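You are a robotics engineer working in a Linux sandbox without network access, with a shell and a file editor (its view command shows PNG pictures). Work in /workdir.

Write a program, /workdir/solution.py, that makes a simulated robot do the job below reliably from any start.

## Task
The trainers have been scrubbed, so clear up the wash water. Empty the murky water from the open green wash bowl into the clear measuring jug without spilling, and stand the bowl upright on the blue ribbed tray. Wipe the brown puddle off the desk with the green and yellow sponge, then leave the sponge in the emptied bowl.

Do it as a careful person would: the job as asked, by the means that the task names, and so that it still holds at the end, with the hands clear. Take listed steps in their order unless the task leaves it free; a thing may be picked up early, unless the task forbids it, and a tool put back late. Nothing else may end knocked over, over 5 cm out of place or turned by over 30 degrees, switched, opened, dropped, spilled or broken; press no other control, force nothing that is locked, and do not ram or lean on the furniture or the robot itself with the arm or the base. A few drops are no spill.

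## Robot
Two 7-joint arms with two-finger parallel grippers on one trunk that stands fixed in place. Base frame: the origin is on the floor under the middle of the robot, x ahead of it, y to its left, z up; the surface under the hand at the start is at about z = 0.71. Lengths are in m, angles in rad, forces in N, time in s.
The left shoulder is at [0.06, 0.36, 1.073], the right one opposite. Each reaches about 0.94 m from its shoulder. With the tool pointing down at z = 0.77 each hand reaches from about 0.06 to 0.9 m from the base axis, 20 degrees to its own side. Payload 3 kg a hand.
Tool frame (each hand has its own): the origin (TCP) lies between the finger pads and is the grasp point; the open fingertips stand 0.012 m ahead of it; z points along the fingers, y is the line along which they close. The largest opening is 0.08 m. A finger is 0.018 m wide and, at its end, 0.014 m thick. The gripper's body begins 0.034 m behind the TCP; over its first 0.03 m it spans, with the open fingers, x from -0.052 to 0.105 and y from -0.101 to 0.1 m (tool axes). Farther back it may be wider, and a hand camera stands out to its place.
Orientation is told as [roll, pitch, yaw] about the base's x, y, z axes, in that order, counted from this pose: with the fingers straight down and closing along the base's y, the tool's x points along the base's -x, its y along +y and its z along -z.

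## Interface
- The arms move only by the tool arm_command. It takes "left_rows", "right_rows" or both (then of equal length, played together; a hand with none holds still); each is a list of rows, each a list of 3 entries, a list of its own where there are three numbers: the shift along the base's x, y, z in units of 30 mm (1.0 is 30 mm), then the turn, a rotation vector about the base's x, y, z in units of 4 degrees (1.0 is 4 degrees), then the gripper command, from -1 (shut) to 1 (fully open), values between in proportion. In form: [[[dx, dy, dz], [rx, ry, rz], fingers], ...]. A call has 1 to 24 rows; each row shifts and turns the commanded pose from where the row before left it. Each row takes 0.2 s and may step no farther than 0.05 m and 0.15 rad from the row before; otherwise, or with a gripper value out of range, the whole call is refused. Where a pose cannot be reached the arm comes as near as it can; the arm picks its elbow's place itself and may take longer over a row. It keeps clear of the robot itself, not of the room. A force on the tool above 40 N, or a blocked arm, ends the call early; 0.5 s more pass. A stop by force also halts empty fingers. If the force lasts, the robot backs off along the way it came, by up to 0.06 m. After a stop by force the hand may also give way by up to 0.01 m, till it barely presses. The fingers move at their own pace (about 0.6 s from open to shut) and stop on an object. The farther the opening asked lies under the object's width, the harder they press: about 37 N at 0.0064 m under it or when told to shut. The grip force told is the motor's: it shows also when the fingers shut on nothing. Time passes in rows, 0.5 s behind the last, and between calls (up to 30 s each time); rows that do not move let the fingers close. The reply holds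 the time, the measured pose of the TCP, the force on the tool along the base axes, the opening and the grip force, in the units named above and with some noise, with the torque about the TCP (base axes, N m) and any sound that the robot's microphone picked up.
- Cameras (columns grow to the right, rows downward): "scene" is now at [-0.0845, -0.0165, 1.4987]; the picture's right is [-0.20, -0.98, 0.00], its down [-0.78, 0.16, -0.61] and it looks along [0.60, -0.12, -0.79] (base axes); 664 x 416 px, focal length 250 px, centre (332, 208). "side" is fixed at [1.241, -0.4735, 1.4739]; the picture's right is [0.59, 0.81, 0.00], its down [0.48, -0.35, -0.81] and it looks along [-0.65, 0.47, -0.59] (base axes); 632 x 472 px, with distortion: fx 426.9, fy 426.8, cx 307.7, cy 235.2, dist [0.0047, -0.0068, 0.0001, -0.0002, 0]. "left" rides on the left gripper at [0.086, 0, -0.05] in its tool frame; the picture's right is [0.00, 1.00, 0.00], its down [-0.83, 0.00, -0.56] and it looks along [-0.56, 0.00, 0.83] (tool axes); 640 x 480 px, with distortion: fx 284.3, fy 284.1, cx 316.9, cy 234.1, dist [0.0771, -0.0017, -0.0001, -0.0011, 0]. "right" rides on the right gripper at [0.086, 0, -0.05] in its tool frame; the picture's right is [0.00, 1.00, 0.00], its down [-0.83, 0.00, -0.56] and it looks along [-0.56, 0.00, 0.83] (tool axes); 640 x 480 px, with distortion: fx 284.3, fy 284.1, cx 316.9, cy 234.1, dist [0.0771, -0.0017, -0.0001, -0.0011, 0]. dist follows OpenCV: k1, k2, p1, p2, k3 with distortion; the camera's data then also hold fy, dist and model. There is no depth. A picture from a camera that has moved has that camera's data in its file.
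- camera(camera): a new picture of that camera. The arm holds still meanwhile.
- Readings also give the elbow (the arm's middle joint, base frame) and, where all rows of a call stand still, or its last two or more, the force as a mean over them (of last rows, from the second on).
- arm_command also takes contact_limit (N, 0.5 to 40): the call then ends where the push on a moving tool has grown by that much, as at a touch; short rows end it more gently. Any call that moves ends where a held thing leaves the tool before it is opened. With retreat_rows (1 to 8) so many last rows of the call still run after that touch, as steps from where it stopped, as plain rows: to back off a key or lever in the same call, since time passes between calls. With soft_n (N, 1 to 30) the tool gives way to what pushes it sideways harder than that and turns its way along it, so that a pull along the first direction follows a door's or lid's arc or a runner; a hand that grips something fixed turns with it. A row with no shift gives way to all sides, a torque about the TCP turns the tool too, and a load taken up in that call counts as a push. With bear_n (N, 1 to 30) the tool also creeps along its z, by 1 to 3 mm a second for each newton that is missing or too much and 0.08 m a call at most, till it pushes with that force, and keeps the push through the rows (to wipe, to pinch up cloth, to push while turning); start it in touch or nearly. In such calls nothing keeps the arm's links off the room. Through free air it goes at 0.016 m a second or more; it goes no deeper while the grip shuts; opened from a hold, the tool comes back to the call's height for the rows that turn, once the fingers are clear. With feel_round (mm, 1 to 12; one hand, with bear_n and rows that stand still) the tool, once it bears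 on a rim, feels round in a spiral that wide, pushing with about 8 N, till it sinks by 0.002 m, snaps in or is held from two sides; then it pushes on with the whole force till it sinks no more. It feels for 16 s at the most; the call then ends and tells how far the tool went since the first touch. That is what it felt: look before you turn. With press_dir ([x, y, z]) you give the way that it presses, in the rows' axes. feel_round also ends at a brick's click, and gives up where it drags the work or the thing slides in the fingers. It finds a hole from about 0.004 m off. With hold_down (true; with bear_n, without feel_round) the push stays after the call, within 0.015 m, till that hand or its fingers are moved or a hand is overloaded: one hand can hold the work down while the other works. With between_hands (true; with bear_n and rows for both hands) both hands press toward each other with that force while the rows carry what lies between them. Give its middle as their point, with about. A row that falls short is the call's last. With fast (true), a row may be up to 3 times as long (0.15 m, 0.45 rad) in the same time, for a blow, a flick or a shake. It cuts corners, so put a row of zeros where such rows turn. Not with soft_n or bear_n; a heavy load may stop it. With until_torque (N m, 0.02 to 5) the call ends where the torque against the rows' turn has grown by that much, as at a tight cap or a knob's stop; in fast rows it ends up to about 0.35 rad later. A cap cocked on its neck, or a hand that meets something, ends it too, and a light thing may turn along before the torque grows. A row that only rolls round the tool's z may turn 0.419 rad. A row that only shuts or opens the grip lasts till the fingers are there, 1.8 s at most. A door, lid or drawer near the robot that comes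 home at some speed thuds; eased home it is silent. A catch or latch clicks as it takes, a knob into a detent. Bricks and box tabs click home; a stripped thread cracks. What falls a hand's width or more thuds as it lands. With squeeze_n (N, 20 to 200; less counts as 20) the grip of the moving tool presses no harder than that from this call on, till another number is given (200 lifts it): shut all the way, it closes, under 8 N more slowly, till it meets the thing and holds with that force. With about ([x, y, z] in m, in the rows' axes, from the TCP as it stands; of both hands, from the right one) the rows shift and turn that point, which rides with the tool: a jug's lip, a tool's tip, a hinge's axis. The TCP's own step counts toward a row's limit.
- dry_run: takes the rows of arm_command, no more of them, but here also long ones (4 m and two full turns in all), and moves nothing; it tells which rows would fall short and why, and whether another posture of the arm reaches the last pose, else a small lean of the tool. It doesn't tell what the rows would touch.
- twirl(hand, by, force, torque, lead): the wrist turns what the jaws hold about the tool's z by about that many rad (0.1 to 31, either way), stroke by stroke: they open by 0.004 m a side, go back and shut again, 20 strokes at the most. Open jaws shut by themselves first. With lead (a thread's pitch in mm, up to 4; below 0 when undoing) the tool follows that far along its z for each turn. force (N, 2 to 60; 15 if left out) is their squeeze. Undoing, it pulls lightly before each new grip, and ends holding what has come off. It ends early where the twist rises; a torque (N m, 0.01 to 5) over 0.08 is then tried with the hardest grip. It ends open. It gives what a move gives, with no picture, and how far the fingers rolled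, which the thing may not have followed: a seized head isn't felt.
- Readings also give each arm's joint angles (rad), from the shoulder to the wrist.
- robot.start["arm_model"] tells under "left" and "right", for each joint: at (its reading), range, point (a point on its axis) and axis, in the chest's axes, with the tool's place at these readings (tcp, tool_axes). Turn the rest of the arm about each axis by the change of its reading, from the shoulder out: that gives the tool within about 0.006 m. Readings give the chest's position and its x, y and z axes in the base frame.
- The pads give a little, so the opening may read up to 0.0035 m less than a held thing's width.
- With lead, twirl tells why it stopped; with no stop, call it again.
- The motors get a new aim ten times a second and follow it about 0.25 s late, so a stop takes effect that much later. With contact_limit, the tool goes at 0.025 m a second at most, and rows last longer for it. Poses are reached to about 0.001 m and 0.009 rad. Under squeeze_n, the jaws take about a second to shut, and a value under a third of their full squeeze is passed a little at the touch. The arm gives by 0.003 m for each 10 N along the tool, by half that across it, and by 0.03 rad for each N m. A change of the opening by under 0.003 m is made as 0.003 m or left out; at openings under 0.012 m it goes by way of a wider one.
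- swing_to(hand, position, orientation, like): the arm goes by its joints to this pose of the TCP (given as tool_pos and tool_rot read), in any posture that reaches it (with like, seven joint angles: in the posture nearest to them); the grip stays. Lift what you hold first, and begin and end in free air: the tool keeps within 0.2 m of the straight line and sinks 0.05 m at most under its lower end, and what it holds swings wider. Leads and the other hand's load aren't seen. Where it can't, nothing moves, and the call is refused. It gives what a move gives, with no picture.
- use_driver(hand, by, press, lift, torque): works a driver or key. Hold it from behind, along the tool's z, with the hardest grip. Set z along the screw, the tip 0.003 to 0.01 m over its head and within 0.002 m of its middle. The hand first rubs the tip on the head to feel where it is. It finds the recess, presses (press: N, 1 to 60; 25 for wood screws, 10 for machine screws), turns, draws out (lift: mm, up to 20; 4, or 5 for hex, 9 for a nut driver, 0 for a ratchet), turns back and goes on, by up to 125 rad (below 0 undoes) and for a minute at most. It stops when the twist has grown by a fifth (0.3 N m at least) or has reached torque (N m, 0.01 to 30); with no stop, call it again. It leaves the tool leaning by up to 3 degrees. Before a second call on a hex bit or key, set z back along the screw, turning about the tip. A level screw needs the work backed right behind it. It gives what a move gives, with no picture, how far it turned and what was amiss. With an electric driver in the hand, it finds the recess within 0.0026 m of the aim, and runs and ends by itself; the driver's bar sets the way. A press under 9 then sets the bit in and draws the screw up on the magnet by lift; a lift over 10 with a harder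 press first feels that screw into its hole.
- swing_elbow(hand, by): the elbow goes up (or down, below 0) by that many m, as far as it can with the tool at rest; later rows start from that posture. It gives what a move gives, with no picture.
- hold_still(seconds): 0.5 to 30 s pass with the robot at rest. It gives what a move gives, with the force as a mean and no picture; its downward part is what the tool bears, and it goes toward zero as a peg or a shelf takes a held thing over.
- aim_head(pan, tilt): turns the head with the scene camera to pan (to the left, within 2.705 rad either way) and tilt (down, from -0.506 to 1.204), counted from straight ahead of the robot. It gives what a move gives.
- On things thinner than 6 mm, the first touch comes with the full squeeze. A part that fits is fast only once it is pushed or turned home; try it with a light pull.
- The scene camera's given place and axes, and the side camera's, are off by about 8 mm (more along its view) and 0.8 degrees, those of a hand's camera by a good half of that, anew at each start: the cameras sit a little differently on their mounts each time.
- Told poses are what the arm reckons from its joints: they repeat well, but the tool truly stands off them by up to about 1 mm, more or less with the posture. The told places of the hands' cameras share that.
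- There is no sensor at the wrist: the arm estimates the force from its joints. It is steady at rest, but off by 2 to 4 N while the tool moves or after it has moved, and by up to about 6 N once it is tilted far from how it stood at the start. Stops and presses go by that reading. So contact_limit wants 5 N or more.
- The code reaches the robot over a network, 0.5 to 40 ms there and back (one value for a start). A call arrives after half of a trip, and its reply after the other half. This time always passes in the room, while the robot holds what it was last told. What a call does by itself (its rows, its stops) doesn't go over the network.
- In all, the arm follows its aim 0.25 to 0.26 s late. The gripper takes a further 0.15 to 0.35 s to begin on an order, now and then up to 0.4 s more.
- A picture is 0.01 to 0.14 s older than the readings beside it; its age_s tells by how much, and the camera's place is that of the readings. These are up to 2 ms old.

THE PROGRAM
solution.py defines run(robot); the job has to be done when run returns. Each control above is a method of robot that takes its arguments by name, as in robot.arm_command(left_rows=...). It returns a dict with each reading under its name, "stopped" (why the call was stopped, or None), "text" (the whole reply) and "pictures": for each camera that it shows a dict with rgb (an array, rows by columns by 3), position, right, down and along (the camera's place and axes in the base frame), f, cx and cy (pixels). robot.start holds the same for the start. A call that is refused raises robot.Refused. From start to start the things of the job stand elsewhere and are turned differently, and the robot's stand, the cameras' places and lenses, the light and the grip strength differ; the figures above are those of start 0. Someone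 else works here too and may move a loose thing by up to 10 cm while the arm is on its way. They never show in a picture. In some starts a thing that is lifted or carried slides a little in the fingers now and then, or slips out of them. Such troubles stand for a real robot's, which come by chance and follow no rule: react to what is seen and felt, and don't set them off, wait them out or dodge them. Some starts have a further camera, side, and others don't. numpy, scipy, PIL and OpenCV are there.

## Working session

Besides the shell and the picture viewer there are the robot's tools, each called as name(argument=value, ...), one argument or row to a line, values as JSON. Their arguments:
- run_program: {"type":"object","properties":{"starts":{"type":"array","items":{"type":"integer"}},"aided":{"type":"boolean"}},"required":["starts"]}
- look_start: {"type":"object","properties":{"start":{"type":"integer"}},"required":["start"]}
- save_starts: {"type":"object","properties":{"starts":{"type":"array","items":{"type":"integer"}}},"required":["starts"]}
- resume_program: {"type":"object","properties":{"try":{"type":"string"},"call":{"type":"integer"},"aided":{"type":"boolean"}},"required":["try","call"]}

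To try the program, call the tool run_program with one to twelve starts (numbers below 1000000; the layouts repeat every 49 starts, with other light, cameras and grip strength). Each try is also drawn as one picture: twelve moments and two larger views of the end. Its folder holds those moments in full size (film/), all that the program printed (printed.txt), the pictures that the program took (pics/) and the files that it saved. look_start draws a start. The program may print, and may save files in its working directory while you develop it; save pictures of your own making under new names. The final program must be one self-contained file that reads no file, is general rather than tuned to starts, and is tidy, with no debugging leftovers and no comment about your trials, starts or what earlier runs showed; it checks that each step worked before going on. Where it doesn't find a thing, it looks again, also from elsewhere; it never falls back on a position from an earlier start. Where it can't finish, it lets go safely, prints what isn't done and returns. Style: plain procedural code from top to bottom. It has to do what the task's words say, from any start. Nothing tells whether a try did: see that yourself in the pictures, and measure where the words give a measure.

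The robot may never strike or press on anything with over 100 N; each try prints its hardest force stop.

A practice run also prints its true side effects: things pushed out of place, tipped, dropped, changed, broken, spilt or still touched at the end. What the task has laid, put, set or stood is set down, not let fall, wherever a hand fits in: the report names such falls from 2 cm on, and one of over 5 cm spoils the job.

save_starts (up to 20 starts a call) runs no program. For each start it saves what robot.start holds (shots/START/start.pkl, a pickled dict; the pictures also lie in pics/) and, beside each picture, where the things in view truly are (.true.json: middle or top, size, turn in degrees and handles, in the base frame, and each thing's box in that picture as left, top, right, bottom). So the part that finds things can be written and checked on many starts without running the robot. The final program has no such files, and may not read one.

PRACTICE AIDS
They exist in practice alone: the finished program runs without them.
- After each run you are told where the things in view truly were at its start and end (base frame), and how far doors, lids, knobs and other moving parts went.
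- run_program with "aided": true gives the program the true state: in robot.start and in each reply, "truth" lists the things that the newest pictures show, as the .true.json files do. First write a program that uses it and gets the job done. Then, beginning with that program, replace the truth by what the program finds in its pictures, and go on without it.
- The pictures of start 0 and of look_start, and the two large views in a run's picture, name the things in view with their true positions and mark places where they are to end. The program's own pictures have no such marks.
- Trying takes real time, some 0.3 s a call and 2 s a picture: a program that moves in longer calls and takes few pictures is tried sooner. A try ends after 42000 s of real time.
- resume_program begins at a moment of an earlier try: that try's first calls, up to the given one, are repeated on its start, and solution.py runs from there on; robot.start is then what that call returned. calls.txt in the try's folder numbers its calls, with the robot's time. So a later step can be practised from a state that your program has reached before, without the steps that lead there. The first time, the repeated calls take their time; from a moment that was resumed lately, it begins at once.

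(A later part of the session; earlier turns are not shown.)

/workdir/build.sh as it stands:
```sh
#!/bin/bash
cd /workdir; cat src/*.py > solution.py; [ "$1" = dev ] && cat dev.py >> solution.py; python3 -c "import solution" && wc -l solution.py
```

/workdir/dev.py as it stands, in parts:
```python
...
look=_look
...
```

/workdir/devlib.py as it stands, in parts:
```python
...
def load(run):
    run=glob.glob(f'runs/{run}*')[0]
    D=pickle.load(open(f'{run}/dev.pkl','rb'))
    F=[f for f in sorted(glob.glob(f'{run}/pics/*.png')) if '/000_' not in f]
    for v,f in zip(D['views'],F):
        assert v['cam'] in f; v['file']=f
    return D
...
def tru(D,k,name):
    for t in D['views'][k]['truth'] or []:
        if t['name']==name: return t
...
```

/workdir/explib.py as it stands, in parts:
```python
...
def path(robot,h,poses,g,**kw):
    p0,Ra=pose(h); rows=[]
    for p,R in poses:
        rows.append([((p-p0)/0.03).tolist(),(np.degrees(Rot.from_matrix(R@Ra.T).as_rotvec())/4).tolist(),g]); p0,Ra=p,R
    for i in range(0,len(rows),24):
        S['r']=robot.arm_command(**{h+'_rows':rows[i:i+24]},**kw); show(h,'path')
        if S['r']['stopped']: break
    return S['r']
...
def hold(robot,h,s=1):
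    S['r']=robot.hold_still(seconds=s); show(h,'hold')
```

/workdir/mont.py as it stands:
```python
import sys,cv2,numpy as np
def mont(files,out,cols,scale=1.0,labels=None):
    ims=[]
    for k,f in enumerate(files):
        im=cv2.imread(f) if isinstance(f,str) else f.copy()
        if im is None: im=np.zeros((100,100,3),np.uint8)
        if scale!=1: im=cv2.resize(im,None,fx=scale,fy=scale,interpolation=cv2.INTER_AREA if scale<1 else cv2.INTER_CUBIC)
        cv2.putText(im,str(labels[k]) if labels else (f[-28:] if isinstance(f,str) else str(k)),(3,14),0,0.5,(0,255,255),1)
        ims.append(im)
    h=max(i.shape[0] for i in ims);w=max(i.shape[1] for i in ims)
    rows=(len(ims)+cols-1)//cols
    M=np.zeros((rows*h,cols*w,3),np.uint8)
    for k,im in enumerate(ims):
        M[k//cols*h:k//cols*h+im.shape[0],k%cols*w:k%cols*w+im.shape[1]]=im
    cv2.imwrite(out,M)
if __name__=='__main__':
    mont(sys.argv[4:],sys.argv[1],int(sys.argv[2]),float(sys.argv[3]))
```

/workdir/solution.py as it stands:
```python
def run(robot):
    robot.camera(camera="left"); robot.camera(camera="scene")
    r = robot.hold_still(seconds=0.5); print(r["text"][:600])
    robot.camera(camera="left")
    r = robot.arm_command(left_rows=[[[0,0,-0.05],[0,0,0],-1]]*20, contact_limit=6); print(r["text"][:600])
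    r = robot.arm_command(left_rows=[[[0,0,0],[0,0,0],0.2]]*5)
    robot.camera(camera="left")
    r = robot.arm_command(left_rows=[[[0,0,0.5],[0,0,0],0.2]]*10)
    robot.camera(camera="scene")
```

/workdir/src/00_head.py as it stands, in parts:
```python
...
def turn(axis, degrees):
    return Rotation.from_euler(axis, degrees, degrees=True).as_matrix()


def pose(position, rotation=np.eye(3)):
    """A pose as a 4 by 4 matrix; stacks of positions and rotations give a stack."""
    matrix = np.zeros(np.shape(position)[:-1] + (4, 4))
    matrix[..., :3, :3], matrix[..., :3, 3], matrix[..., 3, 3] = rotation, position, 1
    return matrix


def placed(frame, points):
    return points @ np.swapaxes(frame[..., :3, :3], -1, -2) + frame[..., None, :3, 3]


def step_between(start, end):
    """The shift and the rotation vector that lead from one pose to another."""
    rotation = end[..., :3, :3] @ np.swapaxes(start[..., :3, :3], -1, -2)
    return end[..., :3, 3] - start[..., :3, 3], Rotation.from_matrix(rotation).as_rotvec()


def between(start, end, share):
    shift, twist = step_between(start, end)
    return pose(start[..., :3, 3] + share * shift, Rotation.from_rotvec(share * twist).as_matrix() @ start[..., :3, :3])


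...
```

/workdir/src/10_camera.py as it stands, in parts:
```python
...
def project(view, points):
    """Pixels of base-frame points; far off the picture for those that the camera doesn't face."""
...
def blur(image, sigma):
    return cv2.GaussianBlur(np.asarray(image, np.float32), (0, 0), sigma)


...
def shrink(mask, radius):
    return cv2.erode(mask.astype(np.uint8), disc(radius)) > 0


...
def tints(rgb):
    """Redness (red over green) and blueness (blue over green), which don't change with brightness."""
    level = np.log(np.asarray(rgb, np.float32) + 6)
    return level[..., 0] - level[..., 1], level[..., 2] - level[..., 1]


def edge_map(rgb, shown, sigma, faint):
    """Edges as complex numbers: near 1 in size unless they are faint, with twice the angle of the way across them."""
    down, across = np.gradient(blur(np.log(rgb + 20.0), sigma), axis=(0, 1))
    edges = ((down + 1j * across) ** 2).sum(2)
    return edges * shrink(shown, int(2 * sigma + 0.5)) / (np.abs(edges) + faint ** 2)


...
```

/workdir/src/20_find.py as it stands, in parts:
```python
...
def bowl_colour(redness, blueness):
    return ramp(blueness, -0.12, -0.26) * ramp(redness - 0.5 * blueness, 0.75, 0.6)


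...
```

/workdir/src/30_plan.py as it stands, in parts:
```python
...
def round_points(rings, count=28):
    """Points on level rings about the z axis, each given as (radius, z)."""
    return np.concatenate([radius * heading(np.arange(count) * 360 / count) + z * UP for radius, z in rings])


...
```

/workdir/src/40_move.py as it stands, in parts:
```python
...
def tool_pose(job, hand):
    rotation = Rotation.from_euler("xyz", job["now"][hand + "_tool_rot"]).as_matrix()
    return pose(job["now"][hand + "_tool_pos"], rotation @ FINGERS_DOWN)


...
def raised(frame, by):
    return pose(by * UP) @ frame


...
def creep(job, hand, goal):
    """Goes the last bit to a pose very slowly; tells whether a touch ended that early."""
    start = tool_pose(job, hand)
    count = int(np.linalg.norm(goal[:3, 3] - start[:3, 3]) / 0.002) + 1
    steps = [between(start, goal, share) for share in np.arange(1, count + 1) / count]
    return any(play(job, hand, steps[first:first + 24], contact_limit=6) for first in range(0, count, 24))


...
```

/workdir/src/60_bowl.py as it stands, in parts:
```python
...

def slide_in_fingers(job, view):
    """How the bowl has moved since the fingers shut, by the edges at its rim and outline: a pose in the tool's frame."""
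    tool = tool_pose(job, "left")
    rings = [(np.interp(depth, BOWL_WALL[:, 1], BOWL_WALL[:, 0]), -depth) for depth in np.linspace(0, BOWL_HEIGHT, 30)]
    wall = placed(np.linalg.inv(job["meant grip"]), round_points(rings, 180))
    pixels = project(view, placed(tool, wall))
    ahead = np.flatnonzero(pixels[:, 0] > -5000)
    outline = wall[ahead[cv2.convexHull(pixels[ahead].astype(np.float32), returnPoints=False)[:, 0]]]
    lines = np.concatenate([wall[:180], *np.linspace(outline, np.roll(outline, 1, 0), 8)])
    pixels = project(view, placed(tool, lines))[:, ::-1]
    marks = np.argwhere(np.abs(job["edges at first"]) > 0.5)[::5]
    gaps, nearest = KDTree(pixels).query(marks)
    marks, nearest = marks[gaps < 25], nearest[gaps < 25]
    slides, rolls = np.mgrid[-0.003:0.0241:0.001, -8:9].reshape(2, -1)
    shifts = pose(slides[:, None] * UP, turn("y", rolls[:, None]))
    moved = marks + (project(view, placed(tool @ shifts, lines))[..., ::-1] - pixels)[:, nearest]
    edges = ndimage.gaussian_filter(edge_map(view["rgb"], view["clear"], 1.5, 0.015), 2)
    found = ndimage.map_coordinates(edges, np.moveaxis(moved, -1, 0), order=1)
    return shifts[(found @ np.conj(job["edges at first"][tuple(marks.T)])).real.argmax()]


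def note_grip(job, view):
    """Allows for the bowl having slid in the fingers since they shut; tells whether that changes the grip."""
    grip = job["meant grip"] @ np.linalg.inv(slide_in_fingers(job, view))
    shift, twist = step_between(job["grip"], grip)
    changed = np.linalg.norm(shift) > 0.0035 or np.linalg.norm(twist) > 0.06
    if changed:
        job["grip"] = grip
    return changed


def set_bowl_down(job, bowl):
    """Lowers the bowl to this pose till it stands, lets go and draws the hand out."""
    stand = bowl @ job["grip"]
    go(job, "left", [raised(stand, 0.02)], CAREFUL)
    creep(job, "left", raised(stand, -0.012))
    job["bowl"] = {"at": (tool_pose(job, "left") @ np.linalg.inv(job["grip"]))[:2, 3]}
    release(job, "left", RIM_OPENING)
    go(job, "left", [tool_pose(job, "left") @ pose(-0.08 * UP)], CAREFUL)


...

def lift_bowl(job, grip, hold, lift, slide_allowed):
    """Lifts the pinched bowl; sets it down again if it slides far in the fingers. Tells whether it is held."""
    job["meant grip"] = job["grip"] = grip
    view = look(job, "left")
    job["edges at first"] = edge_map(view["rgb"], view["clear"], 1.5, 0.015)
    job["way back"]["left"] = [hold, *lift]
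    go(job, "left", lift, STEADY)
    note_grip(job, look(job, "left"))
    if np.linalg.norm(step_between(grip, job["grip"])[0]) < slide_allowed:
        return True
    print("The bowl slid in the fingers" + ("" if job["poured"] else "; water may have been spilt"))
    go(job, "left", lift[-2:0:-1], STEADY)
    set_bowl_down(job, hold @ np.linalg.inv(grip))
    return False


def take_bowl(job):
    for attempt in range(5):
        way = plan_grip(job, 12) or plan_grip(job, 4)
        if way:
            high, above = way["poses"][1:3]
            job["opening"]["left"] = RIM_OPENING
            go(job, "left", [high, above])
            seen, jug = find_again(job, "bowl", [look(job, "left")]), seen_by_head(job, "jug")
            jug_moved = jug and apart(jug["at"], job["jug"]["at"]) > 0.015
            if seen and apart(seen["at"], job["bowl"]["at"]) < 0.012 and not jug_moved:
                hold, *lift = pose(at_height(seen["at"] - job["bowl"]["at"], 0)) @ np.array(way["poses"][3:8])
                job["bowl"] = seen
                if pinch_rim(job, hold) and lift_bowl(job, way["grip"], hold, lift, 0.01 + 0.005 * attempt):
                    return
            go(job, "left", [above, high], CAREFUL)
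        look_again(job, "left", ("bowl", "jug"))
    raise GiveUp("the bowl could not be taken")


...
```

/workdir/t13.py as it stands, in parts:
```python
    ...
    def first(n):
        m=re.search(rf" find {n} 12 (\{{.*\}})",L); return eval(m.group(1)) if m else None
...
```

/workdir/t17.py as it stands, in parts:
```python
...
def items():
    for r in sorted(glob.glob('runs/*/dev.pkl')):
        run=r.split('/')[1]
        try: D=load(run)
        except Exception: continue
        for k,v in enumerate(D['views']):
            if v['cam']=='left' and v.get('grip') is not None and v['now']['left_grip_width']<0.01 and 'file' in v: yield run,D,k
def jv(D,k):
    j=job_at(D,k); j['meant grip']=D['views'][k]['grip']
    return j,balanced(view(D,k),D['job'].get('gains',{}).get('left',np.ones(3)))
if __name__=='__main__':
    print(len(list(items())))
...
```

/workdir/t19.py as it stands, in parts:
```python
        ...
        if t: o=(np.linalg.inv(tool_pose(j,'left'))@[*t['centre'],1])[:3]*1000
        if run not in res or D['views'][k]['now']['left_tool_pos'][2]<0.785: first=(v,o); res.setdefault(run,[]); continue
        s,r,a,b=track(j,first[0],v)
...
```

```bash
cd /workdir; ls runs/026_start120/pics; cat runs/026_start120/printed.txt | grep -i "stop\|left the" ; python3 - <<'E'
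import glob,cv2,json
from mont import mont
F=sorted(glob.glob('runs/026_start120/pics/*.png'))
F0=sorted(glob.glob('runs/024_start120/pics/*left.png'))
print(F0[:12])
ims=[cv2.imread('runs/024_start120/pics/043_left.png')]+[cv2.imread(f) for f in F if 'left' in f][-3:]
sc=[cv2.resize(cv2.imread(f)[60:200,170:357],(640,480),interpolation=cv2.INTER_CUBIC) for f in F if 'scene' in f][-2:]
mont(ims+sc,'v/a.png',2)
for f in sorted(glob.glob('runs/026_start120/pics/*.true.json')):
    print(f,[ (t.get('centre'),t.get('tilt')) for t in json.load(open(f))['things'] if t['name']=='wash bowl'])
E
```

```text
056_left.json
056_left.png
057_scene.json
057_scene.png
059_left.json
059_left.png
062_left.json
062_left.png
065_scene.json
065_scene.png
['runs/024_start120/pics/000_left.png', 'runs/024_start120/pics/005_left.png', 'runs/024_start120/pics/007_left.png', 'runs/024_start120/pics/009_left.png', 'runs/024_start120/pics/011_left.png', 'runs/024_start120/pics/014_left.png', 'runs/024_start120/pics/016_left.png', 'runs/024_start120/pics/019_left.png', 'runs/024_start120/pics/046_left.png', 'runs/024_start120/pics/052_left.png', 'runs/024_start120/pics/060_left.png', 'runs/024_start120/pics/062_left.png'][ WARN:0@0.011] global loadsave.cpp:275 findDecoder imread_('runs/024_start120/pics/043_left.png'): can't open/read file: check file path/integrity
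Traceback (most recent call last):
  File "<stdin>", line 8, in <module>
  File "/workdir/mont.py", line 5, in mont
    im=cv2.imread(f) if isinstance(f,str) else f.copy()
                                               ^^^^^^
AttributeError: 'NoneType' object has no attribute 'copy'
```

View /workdir/v/a.png

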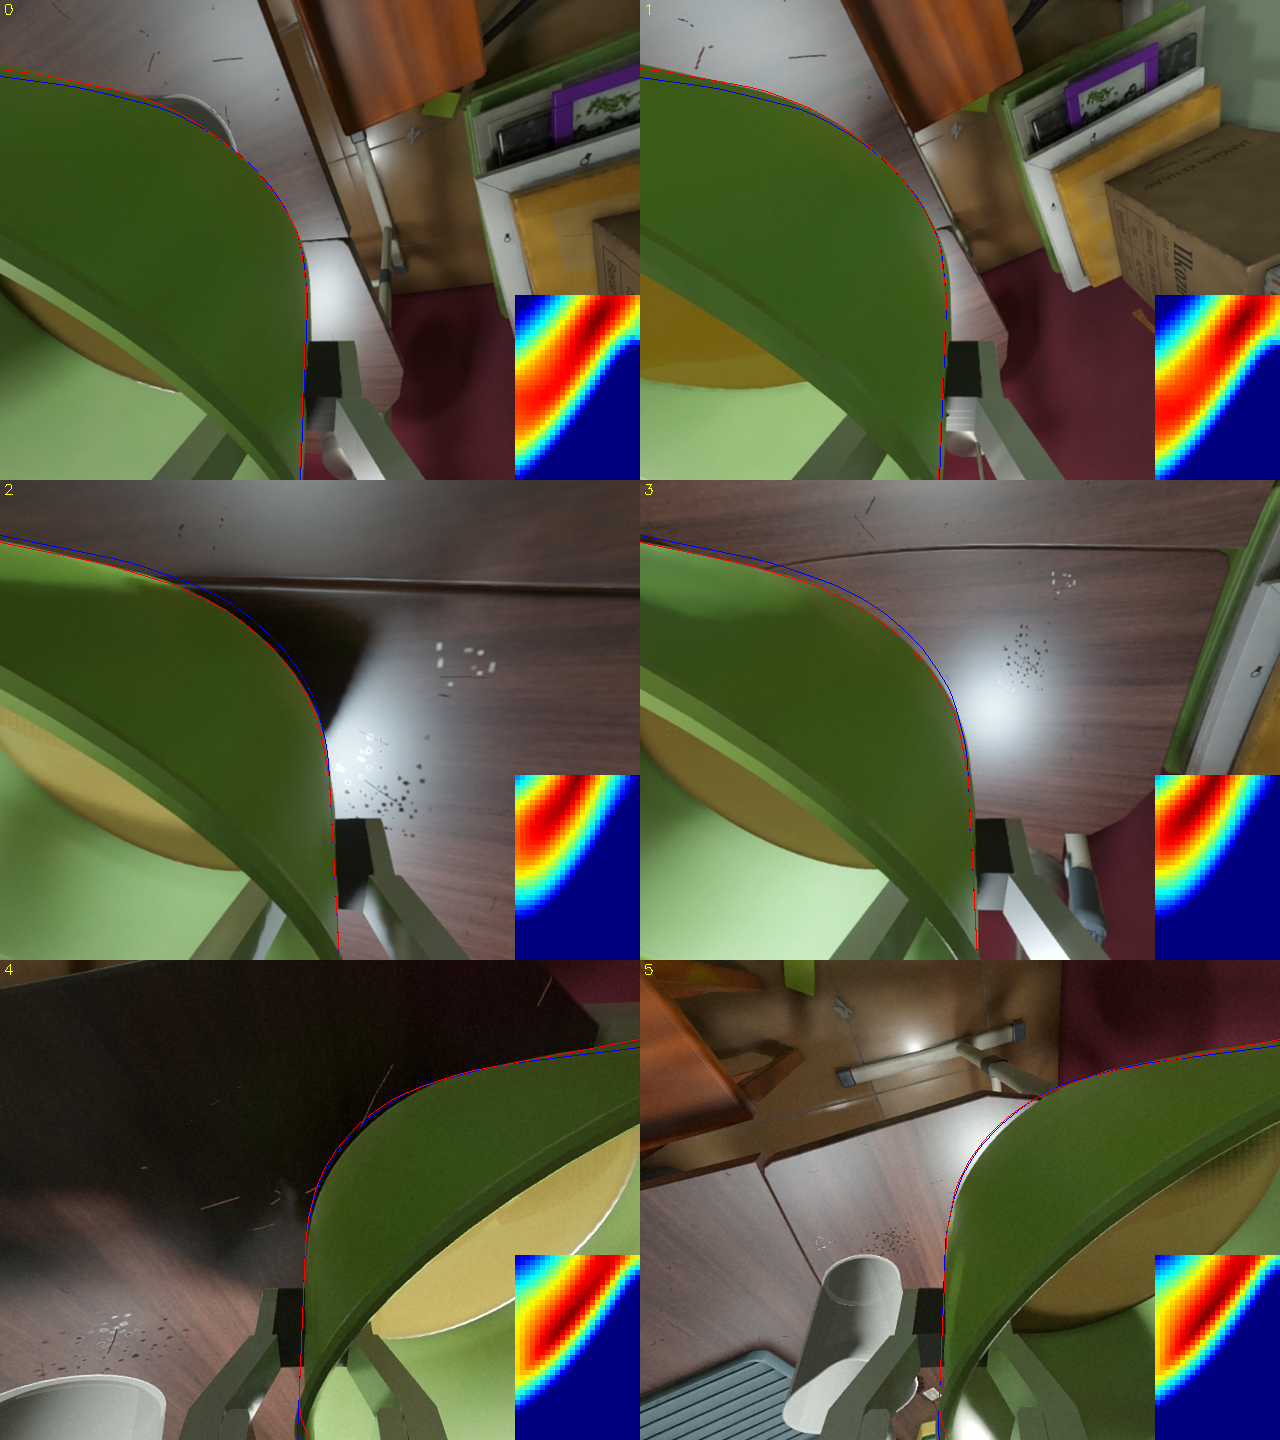

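```bash
cd /workdir && python3 - <<'E'
import glob,cv2,json
from mont import mont
F=sorted(glob.glob('runs/026_start120/pics/*.png'))
ims=[cv2.imread('runs/024_start120/pics/052_left.png')]+[cv2.imread(f) for f in F if 'left' in f][-3:]
sc=[cv2.resize(cv2.imread(f)[70:190,170:330],(640,480),interpolation=cv2.INTER_CUBIC) for f in F if 'scene' in f][-2:]
mont([cv2.resize(i,(426,320)) for i in ims+sc],'v/a.png',3)
E
cat runs/026_start120/calls.txt | tail -12
```

```text
42 73.6 s arm_command
43 73.6 s camera
44 74.7 s arm_command
45 74.7 s camera
46 74.7 s camera
47 75.8 s hold_still
48 75.8 s camera
49 76.9 s arm_command
50 78.8 s arm_command
51 78.8 s camera
52 81.3 s arm_command
53 81.3 s camera
```

View /workdir/v/a.png

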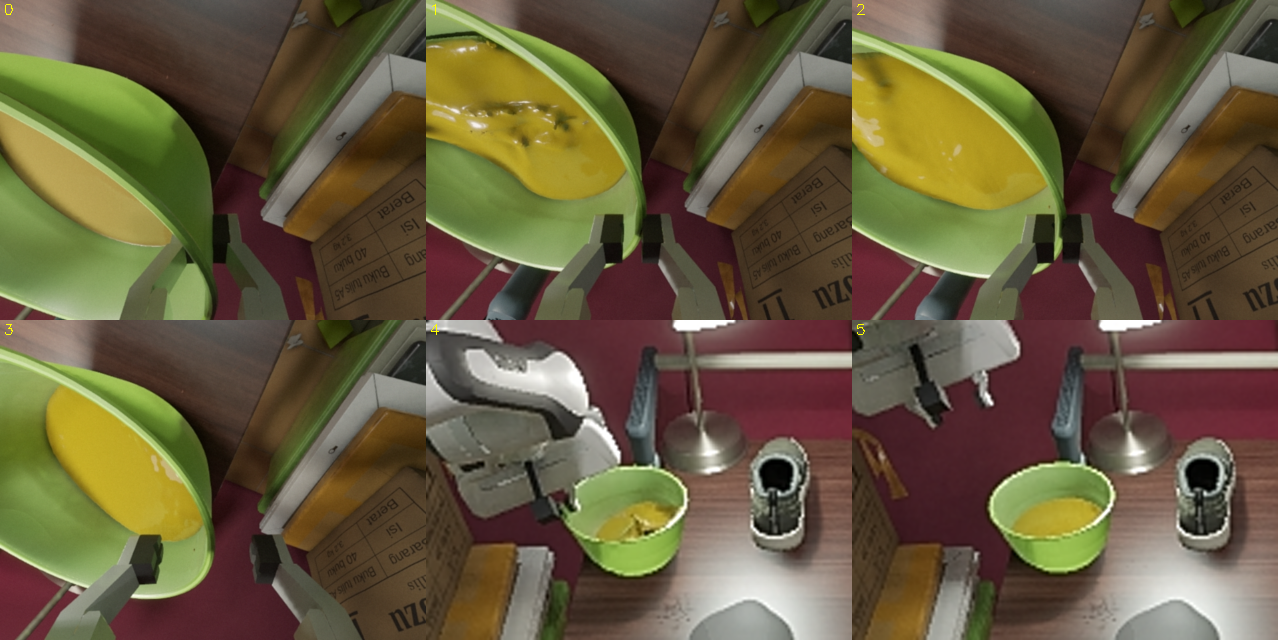

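```bash
cd /workdir && for r in 023_start124 018_start120; do grep -v "^ extend\|rim score\|oblong score\|views_from" runs/$r/log.txt | cut -c1-215 | awk '/LOOK 17/{p=1} /look_again/{p=0} p' | head -8; done; cat > t20.py <<'E'
from t17 import *
import json
src=open('src/60_bowl.py').read()
f=src[src.index('def slide_in_fingers'):src.index('def note_grip')].replace('0.0241','0.0361').replace('return shifts[(found @ np.conj(job["edges at first"][tuple(marks.T)])).real.argmax()]','sc=(found @ np.conj(job["edges at first"][tuple(marks.T)])).real/len(marks); b=sc.argmax(); return round(slides[b]*1e3),rolls[b],round(sc[b],2),round(sc[slides<0.0085].max(),2)')
exec(f)
D=load('024_start120'); j,v=jv(D,17); j['edges at first']=edge_map(v['rgb'],v['clear'],1.5,.015)
for n in('056','059','062'):
    print(n,slide_in_fingers(j,dict(v,rgb=cv2.imread(f'runs/026_start120/pics/{n}_left.png')[:,:,::-1])))
for r in('020','021','022'):
    F=sorted(glob.glob(f'runs/{r}_start120/pics/*left.png')); print(r,[os.path.basename(x)[:3] for x in F])
D=load('018_start120'); j,v=jv(D,17)
F=sorted(glob.glob('runs/022_start120/pics/*left.png'))
w=dict(v,rgb=cv2.imread(F[0])[:,:,::-1]); j['edges at first']=edge_map(w['rgb'],w['clear'],1.5,.015)
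j['meant grip']=j['meant grip']@pose(.007*UP)
for x in F[1:]: print(x[-12:],slide_in_fingers(j,dict(v,rgb=cv2.imread(x)[:,:,::-1])))
mont([cv2.resize(cv2.imread(x),(320,240)) for x in F],'v/a.png',4)
lo=[]
for run,D,k in items():
    if run<'023': continue
    j,v=jv(D,k)
    if D['views'][k]['now']['left_tool_pos'][2]<0.785: E0=edge_map(v['rgb'],v['clear'],1.5,.015); continue
    j['edges at first']=E0; lo.append((*slide_in_fingers(j,v),run[9:],k))
print(len(lo),sorted(lo)[-6:],sorted(lo,key=lambda a:a[2])[:4])
E
python3 t20.py | sed 's/np.float64//g'; cat runs/022_start120/printed.txt | cut -c1-200 | head -20
```

```text
LOOK 17 left lift_bowl 73.3 | bowl [0.718, 0.396, 0.755] 0 -77.0 |  jug [0.69, 0.12, 0.782] 0 -27.0 | tray [0.37, -0.05, 0.717]  -90.0 | onge [0.618, -0.26, 0.726]  
 rim_in_fingers slide -1 roll 0.0
  play left 3  t 74.6 [0.7242, 0.4702, 0.8058] [-12.0, 0.0, -6.0] F [-1.4, 1.1, 2.9] T [-0.19, 0.07, -0.05] w 0.0037 43.5 q [-0.36, 0.78, 0.18, 1.63, 0.1, 0.82, -0.41]  
== recover 76.4
  play left 5  t 78.3 [0.7247, 0.4703, 0.8826] [-13.0, 0.0, -6.0] F [-0.5, 1.2, -0.1] T [-0.08, -0.08, -0.01] w 0.0477 0.0 q [-0.37, 0.65, 0.19, 1.63, 0.12, 0.95, -0.38]  
  play left 5  t 79.8 [0.7244, 0.4707, 0.9603] [-13.0, 0.0, -6.0] F [-2.7, 3.1, -0.8] T [-0.4, -0.23, 0.07] w 0.0477 0.1 q [-0.38, 0.54, 0.2, 1.6, 0.13, 1.09, -0.36]  
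LOOK 17 left take_bowl 73.4 | bowl [0.845, 0.302, 0.755] 0 10.0 |  jug [0.503, 0.107, 0.782] 0 173.0 | tray [0.37, -0.15, 0.717]  -90.0 | onge [0.651, -0.384, 0.726]  
 rim_in_fingers slide 1 roll 0.0
  play left 3  t 74.5 [0.8069, 0.3672, 0.8049] [-12.0, 0.0, 30.0] F [0.5, -0.7, -5.0] T [0.33, 0.1, 0.32] w 0.0042 38.4 q [-0.15, 0.92, 0.14, 1.39, 0.1, 0.74, 0.39]  
== recover 76.5
  play left 5  t 78.4 [0.7945, 0.4042, 0.8322] [-13.0, 0.0, 30.0] F [-0.2, -0.4, 0.6] T [-0.04, 0.07, 0.23] w 0.0476 0.1 q [-0.22, 0.84, 0.16, 1.47, 0.13, 0.76, 0.32]  
  play left 9  t 80.7 [0.794, 0.405, 0.9606] [-13.0, 0.0, 30.0] F [-0.1, -0.7, -0.1] T [0.12, -0.06, 0.03] w 0.0476 0.1 q [-0.23, 0.64, 0.16, 1.46, 0.14, 0.95, 0.35]  
056 (36, (-7.0), np.float32(0.41), np.float32(0.25))
059 (29, (0.0), np.float32(0.52), np.float32(0.22))
062 (30, (0.0), np.float32(0.5), np.float32(0.23))
020 ['058', '060', '063']
021 ['057', '059', '061', '063', '065', '068', '070', '072', '074', '076', '078']
022 ['054', '056', '058', '061', '063']
056_left.png (-1, (-1.0), np.float32(0.47), np.float32(0.47))
058_left.png (-1, (-1.0), np.float32(0.38), np.float32(0.38))
061_left.png (21, (1.0), np.float32(0.34), np.float32(0.32))
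063_left.png (23, (2.0), np.float32(0.34), np.float32(0.31))
121 [(4, (-1.0), np.float32(0.34), np.float32(0.34), '125', 23), (4, (-1.0), np.float32(0.36), np.float32(0.36), '125', 20), (5, (-1.0), np.float32(0.31), np.float32(0.31), '131', 23), (5, (0.0), np.float32(0.33), np.float32(0.33), '150', 30), (6, (-1.0), np.float32(0.3), np.float32(0.3), '131', 25), (6, (0.0), np.float32(0.31), np.float32(0.31), '131', 20)] [(0, (0.0), np.float32(0.21), np.float32(0.21), '137', 22), (1, (0.0), np.float32(0.22), np.float32(0.22), '131', 22), (2, (1.0), np.float32(0.23), np.float32(0.23), '137', 23), (0, (0.0), np.float32(0.23), np.float32(0.23), '150', 29)]
False
72.3 [0.8098, 0.3651, 0.7687] [-0.6, 0.7, -0.3] 0.0479 0.2 None [0.846, 0.299, 0.755] 0 drop 0
74.5 [0.8103, 0.3652, 0.7693] [-1.2, 1.4, 2.1] 0.0042 37.7 None [0.846, 0.302, 0.755] 0 drop 1
75.7 [0.8086, 0.365, 0.7968] [-0.1, -0.5, -6.4] 0.0042 38.1 None [0.844, 0.302, 0.78] 2 drop 3
78.0 [0.8103, 0.3659, 0.8799] [0.1, -0.6, -5.4] 0.0042 38.2 None [0.846, 0.298, 0.846] 3 drop 21
79.5 [0.8102, 0.3662, 0.8794] [-0.2, 0.6, -5.8] 0.0042 38.3 None [0.846, 0.298, 0.846] 3 drop 20
```

View /workdir/v/a.png

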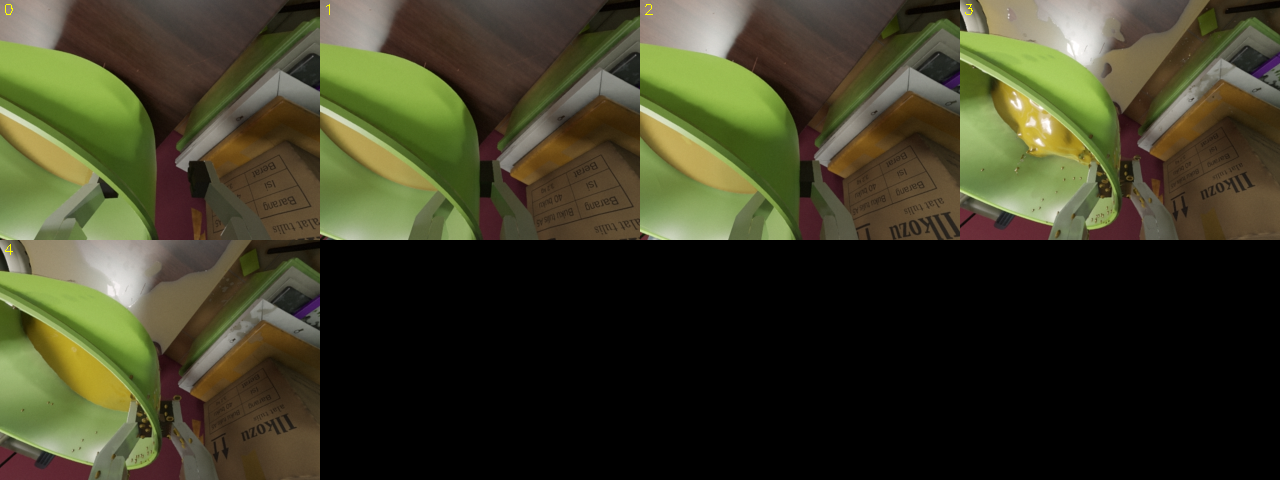

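```bash
cd /workdir && python3 - <<'E'
def sub(f,a,b):
    s=open(f).read(); assert s.count(a)==1,(f,a,s.count(a)); open(f,'w').write(s.replace(a,b))
f='src/60_bowl.py'
sub(f,'0.0241:0.001','0.0361:0.001')
sub(f,'''    found = ndimage.map_coordinates(edges, np.moveaxis(moved, -1, 0), order=1)
    return shifts[(found @ np.conj(job["edges at first"][tuple(marks.T)])).real.argmax()]
''','''    fits = (ndimage.map_coordinates(edges, moved.T, order=1).T * np.conj(job["edges at first"][tuple(marks.T)])).real
    at_rim, at_outline = np.maximum([fits @ (nearest < 180), fits @ (nearest >= 180)], 0)
    return shifts[(at_rim * at_outline).argmax()]
''')
sub(f,'''def set_bowl_down(job, bowl):
    """Lowers the bowl to this pose till it stands, lets go and draws the hand out."""
    stand = bowl @ job["grip"]
    go(job, "left", [raised(stand, 0.02)], CAREFUL)
''','''def set_bowl_down(job, stand):
    """Lowers the hand to about this pose, till the bowl stands; lets go and draws the hand out."""
    if tool_pose(job, "left")[2, 3] > stand[2, 3] + 0.02:
        go(job, "left", [raised(stand, 0.02)], STEADY)
''')
s=open(f).read(); a=s.index('def lift_bowl'); b=s.index('def take_bowl')
s=s[:a]+'''def lift_bowl(job, grip, hold, lift, slide_allowed):
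    """Lifts the pinched bowl, watching it; sets it down again if it slides far. Tells whether it is held."""
    job["meant grip"] = job["grip"] = grip
    view = look(job, "left")
    job["edges at first"] = edge_map(view["rgb"], view["clear"], 1.5, 0.015)
    job["way back"]["left"] = [hold, *lift]
    steps = [between(lift[0], lift[1], share) for share in (0, 1 / 3, 2 / 3)] + lift[1:]
    for done, step in enumerate(steps):
        go(job, "left", [step], STEADY)
        note_grip(job, look(job, "left"))
        slid = np.linalg.norm(step_between(grip, job["grip"])[0])
        if slid > slide_allowed:
            print("The bowl slid in the fingers" + ("" if job["poured"] else "; water may have been spilt"))
            go(job, "left", steps[3:done][::-1], STEADY)
            set_bowl_down(job, raised(hold, min(slid, step[2, 3] - hold[2, 3])))
            return False
    return True


'''+s[b:]
open(f,'w').write(s)
sub(f,'0.01 + 0.005 * attempt','0.01 + 0.002 * attempt')
sub(f,'set_bowl_down(job, bowl)\n','set_bowl_down(job, bowl @ job["grip"])\n')
s=open('t20.py').read()
s=s.replace(""".replace('0.0241','0.0361').replace('return shifts[(found @ np.conj(job["edges at first"][tuple(marks.T)])).real.argmax()]','sc=(found @ np.conj(job["edges at first"][tuple(marks.T)])).real/len(marks);""",""".replace('return shifts[(at_rim * at_outline).argmax()]','sc=np.sqrt(at_rim*at_outline)*2/len(marks);""").replace("if run<'023': continue","if run<'017': continue")
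s+="print(sorted(lo,key=lambda a:-abs(a[1]))[:5])\n"
open('t20.py','w').write(s)
E
python3 t20.py | sed 's/np.float64//g;s/np.float32//g'; ./build.sh dev
```

```text
056 (36, (-7.0), (0.41), (0.24))
059 (29, (0.0), (0.51), (0.19))
062 (30, (0.0), (0.49), (0.2))
020 ['058', '060', '063']
021 ['057', '059', '061', '063', '065', '068', '070', '072', '074', '076', '078']
022 ['054', '056', '058', '061', '063']
056_left.png (-1, (-1.0), (0.47), (0.47))
058_left.png (-1, (-1.0), (0.38), (0.38))
061_left.png (22, (2.0), (0.33), (0.29))
063_left.png (22, (2.0), (0.33), (0.28))
197 [(5, (-3.0), (0.31), (0.31), '147', 24), (5, (-1.0), (0.3), (0.3), '131', 23), (5, (0.0), (0.32), (0.32), '150', 30), (6, (-1.0), (0.29), (0.29), '131', 25), (6, (0.0), (0.31), (0.31), '131', 20), (36, (-5.0), (0.3), (0.29), '108', 24)] [(-2, (-1.0), (0.18), (0.18), '106', 23), (0, (1.0), (0.21), (0.21), '106', 25), (0, (0.0), (0.21), (0.21), '117', 24), (0, (0.0), (0.21), (0.21), '137', 22)]
[(36, (-5.0), (0.3), (0.29), '108', 24), (5, (-3.0), (0.31), (0.31), '147', 24), (4, (-3.0), (0.37), (0.37), '148', 24), (4, (2.0), (0.3), (0.3), '101', 22), (4, (2.0), (0.3), (0.3), '101', 24)]
1298 solution.py
```

```bash
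cd /workdir && cat > t21.py <<'E'
from t17 import *
slides, rolls = np.mgrid[-0.003:0.0361:0.001, -8:9].reshape(2, -1)
shifts = pose(slides[:, None] * UP, turn("y", rolls[:, None]))
def scores(job, first, view):
    E0=edge_map(first['rgb'],first['clear'],1.5,.015)
    tool = tool_pose(job, "left")
    rings = [(np.interp(depth, BOWL_WALL[:, 1], BOWL_WALL[:, 0]), -depth) for depth in np.linspace(0, BOWL_HEIGHT, 30)]
    wall = placed(np.linalg.inv(job["meant grip"]), round_points(rings, 180))
    pixels = project(view, placed(tool, wall))
    ahead = np.flatnonzero(pixels[:, 0] > -5000)
    outline = wall[ahead[cv2.convexHull(pixels[ahead].astype(np.float32), returnPoints=False)[:, 0]]]
    lines = np.concatenate([wall[:180], *np.linspace(outline, np.roll(outline, 1, 0), 8)])
    pixels = project(view, placed(tool, lines))[:, ::-1]
    marks = np.argwhere(np.abs(E0) > 0.5)[::5]
    gaps, nearest = KDTree(pixels).query(marks)
    marks, nearest = marks[gaps < 25], nearest[gaps < 25]
    moved = marks + (project(view, placed(tool @ shifts, lines))[..., ::-1] - pixels)[:, nearest]
    E=edge_map(view["rgb"], view["clear"], 1.5, 0.015)
    inner=shrink(bowl_colour(*tints(blur(view['rgb'],1.5)))>0.5,7)
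    out={}
    def fit(E,sel):
        e=ndimage.gaussian_filter(E,2)
        return np.maximum((ndimage.map_coordinates(e,moved[:,sel].T,order=1).T*np.conj(E0[tuple(marks[sel].T)])).real.mean(1),0)
    rim=nearest<180
    return {'rim':fit(E,rim),'out':fit(E,~rim),'rim_in':fit(E*inner,rim),'out_b':fit(E*~inner,~rim)}
if __name__=='__main__':
    R=[]
    D=load('024_start120'); j,v=jv(D,17)
    for n in('056','059','062'): R.append(('real',n,scores(j,v,dict(v,rgb=cv2.imread(f'runs/026_start120/pics/{n}_left.png')[:,:,::-1].copy()))))
    D=load('018_start120'); j,v=jv(D,17); F=sorted(glob.glob('runs/022_start120/pics/*left.png')); j['meant grip']=j['meant grip']@pose(.007*UP)
    I=[dict(v,rgb=cv2.imread(x)[:,:,::-1].copy()) for x in F]
    for k in(3,4): R.append(('real','022',scores(j,I[1],I[k])))
    last=None
    for run,D,k in items():
        j,v=jv(D,k)
        if run!=last or D['views'][k]['now']['left_tool_pos'][2]<0.785: first=v; last=run; continue
        R.append(('none',f'{run[:3]}_{run[9:]}:{k}',scores(j,first,v)))
    pickle.dump(R,open('sc.pkl','wb'))
E
python3 t21.py; cat > t22.py <<'E'
import pickle,numpy as np
R=pickle.load(open('sc.pkl','rb'))
slides, rolls = np.mgrid[-0.003:0.0361:0.001, -8:9].reshape(2, -1)
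small=(slides<.0085)&(abs(rolls)<=4)
for name,f in {'plain':lambda s:s['rim']*s['out'],'rim_in':lambda s:s['rim_in']*s['out'],'both':lambda s:s['rim_in']*s['out_b'],'sum':lambda s:(s['rim_in']+s['out_b'])**2}.items():
    real=[];none=[]
    for kind,n,s in R:
        sc=np.sqrt(f(s)); ratio=sc[slides>.0115].max()/sc[small].max(); b=sc.argmax()
        (real if kind=='real' else none).append((round(float(ratio),2),n,int(round(slides[b]*1e3)),int(rolls[b])))
    print(name,'\n  real',real,'\n  none',sorted(none)[-5:],'\n  biggest',sorted(none,key=lambda a:a[2]+abs(a[3]))[-4:])
E
python3 t22.py
```

```text
plain 
  real [(1.71, '056', 36, -7), (2.79, '059', 29, 0), (2.62, '062', 30, 0), (1.43, '022', 24, 3), (1.32, '022', 22, 2)] 
  none [(0.81, '017_108:22', 2, -1), (0.81, '023_120:25', 0, 1), (0.91, '018_123:26', 2, 1), (0.93, '015_57:23', 1, -1), (1.03, '017_108:24', 36, -5)] 
  biggest [(0.72, '023_131:25', 6, -1), (0.2, '025_148:24', 4, -3), (0.26, '025_147:24', 5, -3), (1.03, '017_108:24', 36, -5)]
rim_in 
  real [(2.75, '056', 36, -8), (15.65, '059', 32, -2), (4.44, '062', 33, -2), (1.7, '022', 24, 3), (1.89, '022', 24, 3)] 
  none [(0.79, '023_127:25', 4, -1), (0.81, '015_57:20', 2, 0), (0.81, '015_57:22', 1, -1), (0.85, '017_108:24', 2, 1), (0.93, '015_57:23', 1, -1)] 
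  biggest [(0.68, '017_101:22', 5, 3), (0.59, '023_125:22', 7, -1), (0.42, '023_131:22', 7, -1), (0.26, '025_147:24', 5, -3)]
both 
  real [(2.91, '056', 36, -8), (15.67, '059', 29, -4), (4.66, '062', 30, -4), (1.71, '022', 16, -2), (1.86, '022', 16, -2)] 
  none [(0.9, '023_106:23', 2, 0), (0.97, '017_108:24', 2, 1), (0.99, '015_57:20', 2, 0), (1.0, '015_57:23', 1, -1), (1.06, '015_57:22', 14, 8)] 
  biggest [(0.47, '023_131:22', 7, -1), (0.24, '025_147:24', 5, -3), (0.84, '023_131:25', 8, 1), (1.06, '015_57:22', 14, 8)]
sum 
  real [(3.77, '056', 36, -8), (10.38, '059', 29, -4), (6.84, '062', 30, -4), (2.11, '022', 24, 3), (2.38, '022', 18, -1)] 
  none [(0.88, '018_118:21', 2, -1), (0.93, '015_57:20', 1, -1), (0.93, '015_57:22', 1, -1), (0.93, '017_108:24', 2, 1), (0.97, '015_57:23', 1, -1)] 
  biggest [(0.7, '023_125:22', 7, -1), (0.67, '023_131:22', 7, -1), (0.68, '025_147:24', 5, -3), (0.76, '025_148:24', 5, -3)]
```

```bash
cd /workdir && python3 - <<'E'
def sub(f,a,b):
    s=open(f).read(); assert s.count(a)==1,(f,a,s.count(a)); open(f,'w').write(s.replace(a,b))
f='src/60_bowl.py'
s=open(f).read(); a=s.index('def slide_in_fingers'); b=s.index('def note_grip')
s=s[:a]+'''def rim_and_outline(job, view):
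    """Points of the held bowl, in the tool's frame: those of its rim and those of its outline in the hand's camera."""
    rings = [(np.interp(depth, BOWL_WALL[:, 1], BOWL_WALL[:, 0]), -depth) for depth in np.linspace(0, BOWL_HEIGHT, 30)]
    wall = placed(np.linalg.inv(job["meant grip"]), round_points(rings, 180))
    pixels = project(view, placed(tool_pose(job, "left"), wall))
    ahead = np.flatnonzero(pixels[:, 0] > -5000)
    corners = wall[ahead[cv2.convexHull(pixels[ahead].astype(np.float32), returnPoints=False)[:, 0]]]
    return wall[:180], np.concatenate(np.linspace(corners, np.roll(corners, 1, 0), 8))


def slide_in_fingers(job, view):
    """How the bowl has moved since the fingers shut, by where its edges went: a pose in the tool's frame."""
    before, now = (edge_map(each["rgb"], each["clear"], 1.5, 0.015) for each in (job["view of grip"], view))
    on_bowl = shrink(bowl_colour(*tints(blur(view["rgb"], 1.5))) > 0.5, 7)
    marks, tool = np.argwhere(np.abs(before) > 0.5)[::5], tool_pose(job, "left")
    slides, rolls = np.mgrid[-0.003:0.0361:0.001, -8:9].reshape(2, -1)
    shifts, scores = pose(slides[:, None] * UP, turn("y", rolls[:, None])), np.exp(-np.abs(slides) / 0.05)
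    for line, edges in zip(rim_and_outline(job, view), (now * on_bowl, now)):
        pixels = project(view, placed(tool, line))[:, ::-1]
        gaps, nearest = KDTree(pixels).query(marks)
        near = marks[gaps < 25]
        moved = near + (project(view, placed(tool @ shifts, line))[..., ::-1] - pixels)[:, nearest[gaps < 25]]
        found = ndimage.map_coordinates(ndimage.gaussian_filter(edges, 2), moved.T, order=1)
        scores *= np.maximum((np.conj(before[tuple(near.T)]) @ found).real, 1e-3)
    return shifts[scores.argmax()]


'''+s[b:]
open(f,'w').write(s)
sub(f,'''    view = look(job, "left")
    job["edges at first"] = edge_map(view["rgb"], view["clear"], 1.5, 0.015)
''','''    job["view of grip"] = look(job, "left")
''')
sub(f,'''def set_bowl_down(job, stand):''','''def slid_by(job):
    return np.linalg.norm(job["grip"][:3, 3] - job["meant grip"][:3, 3])


def set_bowl_down(job, stand):''')
sub(f,'creep(job, "left", raised(stand, -0.012))','creep(job, "left", raised(stand, -0.012 - slid_by(job)))')
sub(f,'''        slid = np.linalg.norm(step_between(grip, job["grip"])[0])
        if slid > slide_allowed:''','''        if slid_by(job) > slide_allowed:''')
sub(f,'raised(hold, min(slid, step[2, 3] - hold[2, 3]))','raised(hold, slid_by(job))')
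sub('dev.py',"'edges at first'","'view of grip'")
E
cat > t20.py <<'E'
from t17 import *
def f(j,v):
    s=slide_in_fingers(j,v); return round(s[2,3]*1e3),round(np.degrees(np.arcsin(s[0,2])))
D=load('024_start120'); j,v=jv(D,17); j['view of grip']=v
print([f(j,dict(v,rgb=cv2.imread(f'runs/026_start120/pics/{n}_left.png')[:,:,::-1].copy())) for n in('056','059','062')])
D=load('018_start120'); j,v=jv(D,17); j['meant grip']=j['meant grip']@pose(.007*UP)
I=[dict(v,rgb=cv2.imread(x)[:,:,::-1].copy()) for x in sorted(glob.glob('runs/022_start120/pics/*left.png'))]
j['view of grip']=I[1]; print([f(j,x) for x in I[2:]])
lo=[];last=None;errs=[]
for run,D,k in items():
    j,v=jv(D,k); t=tru(D,k,'wash bowl'); o=t and (np.linalg.inv(tool_pose(j,'left'))@[*t['centre'],1])[2]*1000
    if run!=last or D['views'][k]['now']['left_tool_pos'][2]<0.785: first=v; o0=o; last=run; continue
    j['view of grip']=first; t0=time.time(); lo.append((*f(j,v),run,k))
    if o and o0: errs.append(lo[-1][0]-(o-o0))
print(len(lo),sorted(lo)[-4:],sorted(lo,key=lambda a:abs(a[1]))[-3:],time.time()-t0,np.std(errs),min(errs),max(errs))
E
python3 t20.py; ./build.sh dev
```

```text
[(36, -7), (32, -2), (33, -2)]
[(0, 0), (8, -8), (21, 1)]
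234 [(6, -2, '016_start0', 22), (6, -2, '023_start131', 22), (6, -1, '023_start131', 25), (7, -1, '023_start125', 22)] [(3, -2, '025_start150', 29), (5, 3, '017_start101', 22), (4, -3, '025_start148', 24)] 0.2939915657043457 1.381582318599702 -6.215515789875774 4.353586242916258
1305 solution.py
```

```bash
cd /workdir && python3 - <<'E'
def sub(f,a,b):
    s=open(f).read(); assert s.count(a)==1,(f,a,s.count(a)); open(f,'w').write(s.replace(a,b))
f='src/60_bowl.py'
sub(f,'''    return np.linalg.norm(job["grip"][:3, 3] - job["meant grip"][:3, 3])
''','''    shift, twist = step_between(job["meant grip"], job["grip"])
    return np.linalg.norm(shift) + 0.07 * np.linalg.norm(twist)
''')
sub(f,'0.01 + 0.002 * attempt','0.012 + 0.002 * attempt')
E
./build.sh dev
```

```text
1306 solution.py
```

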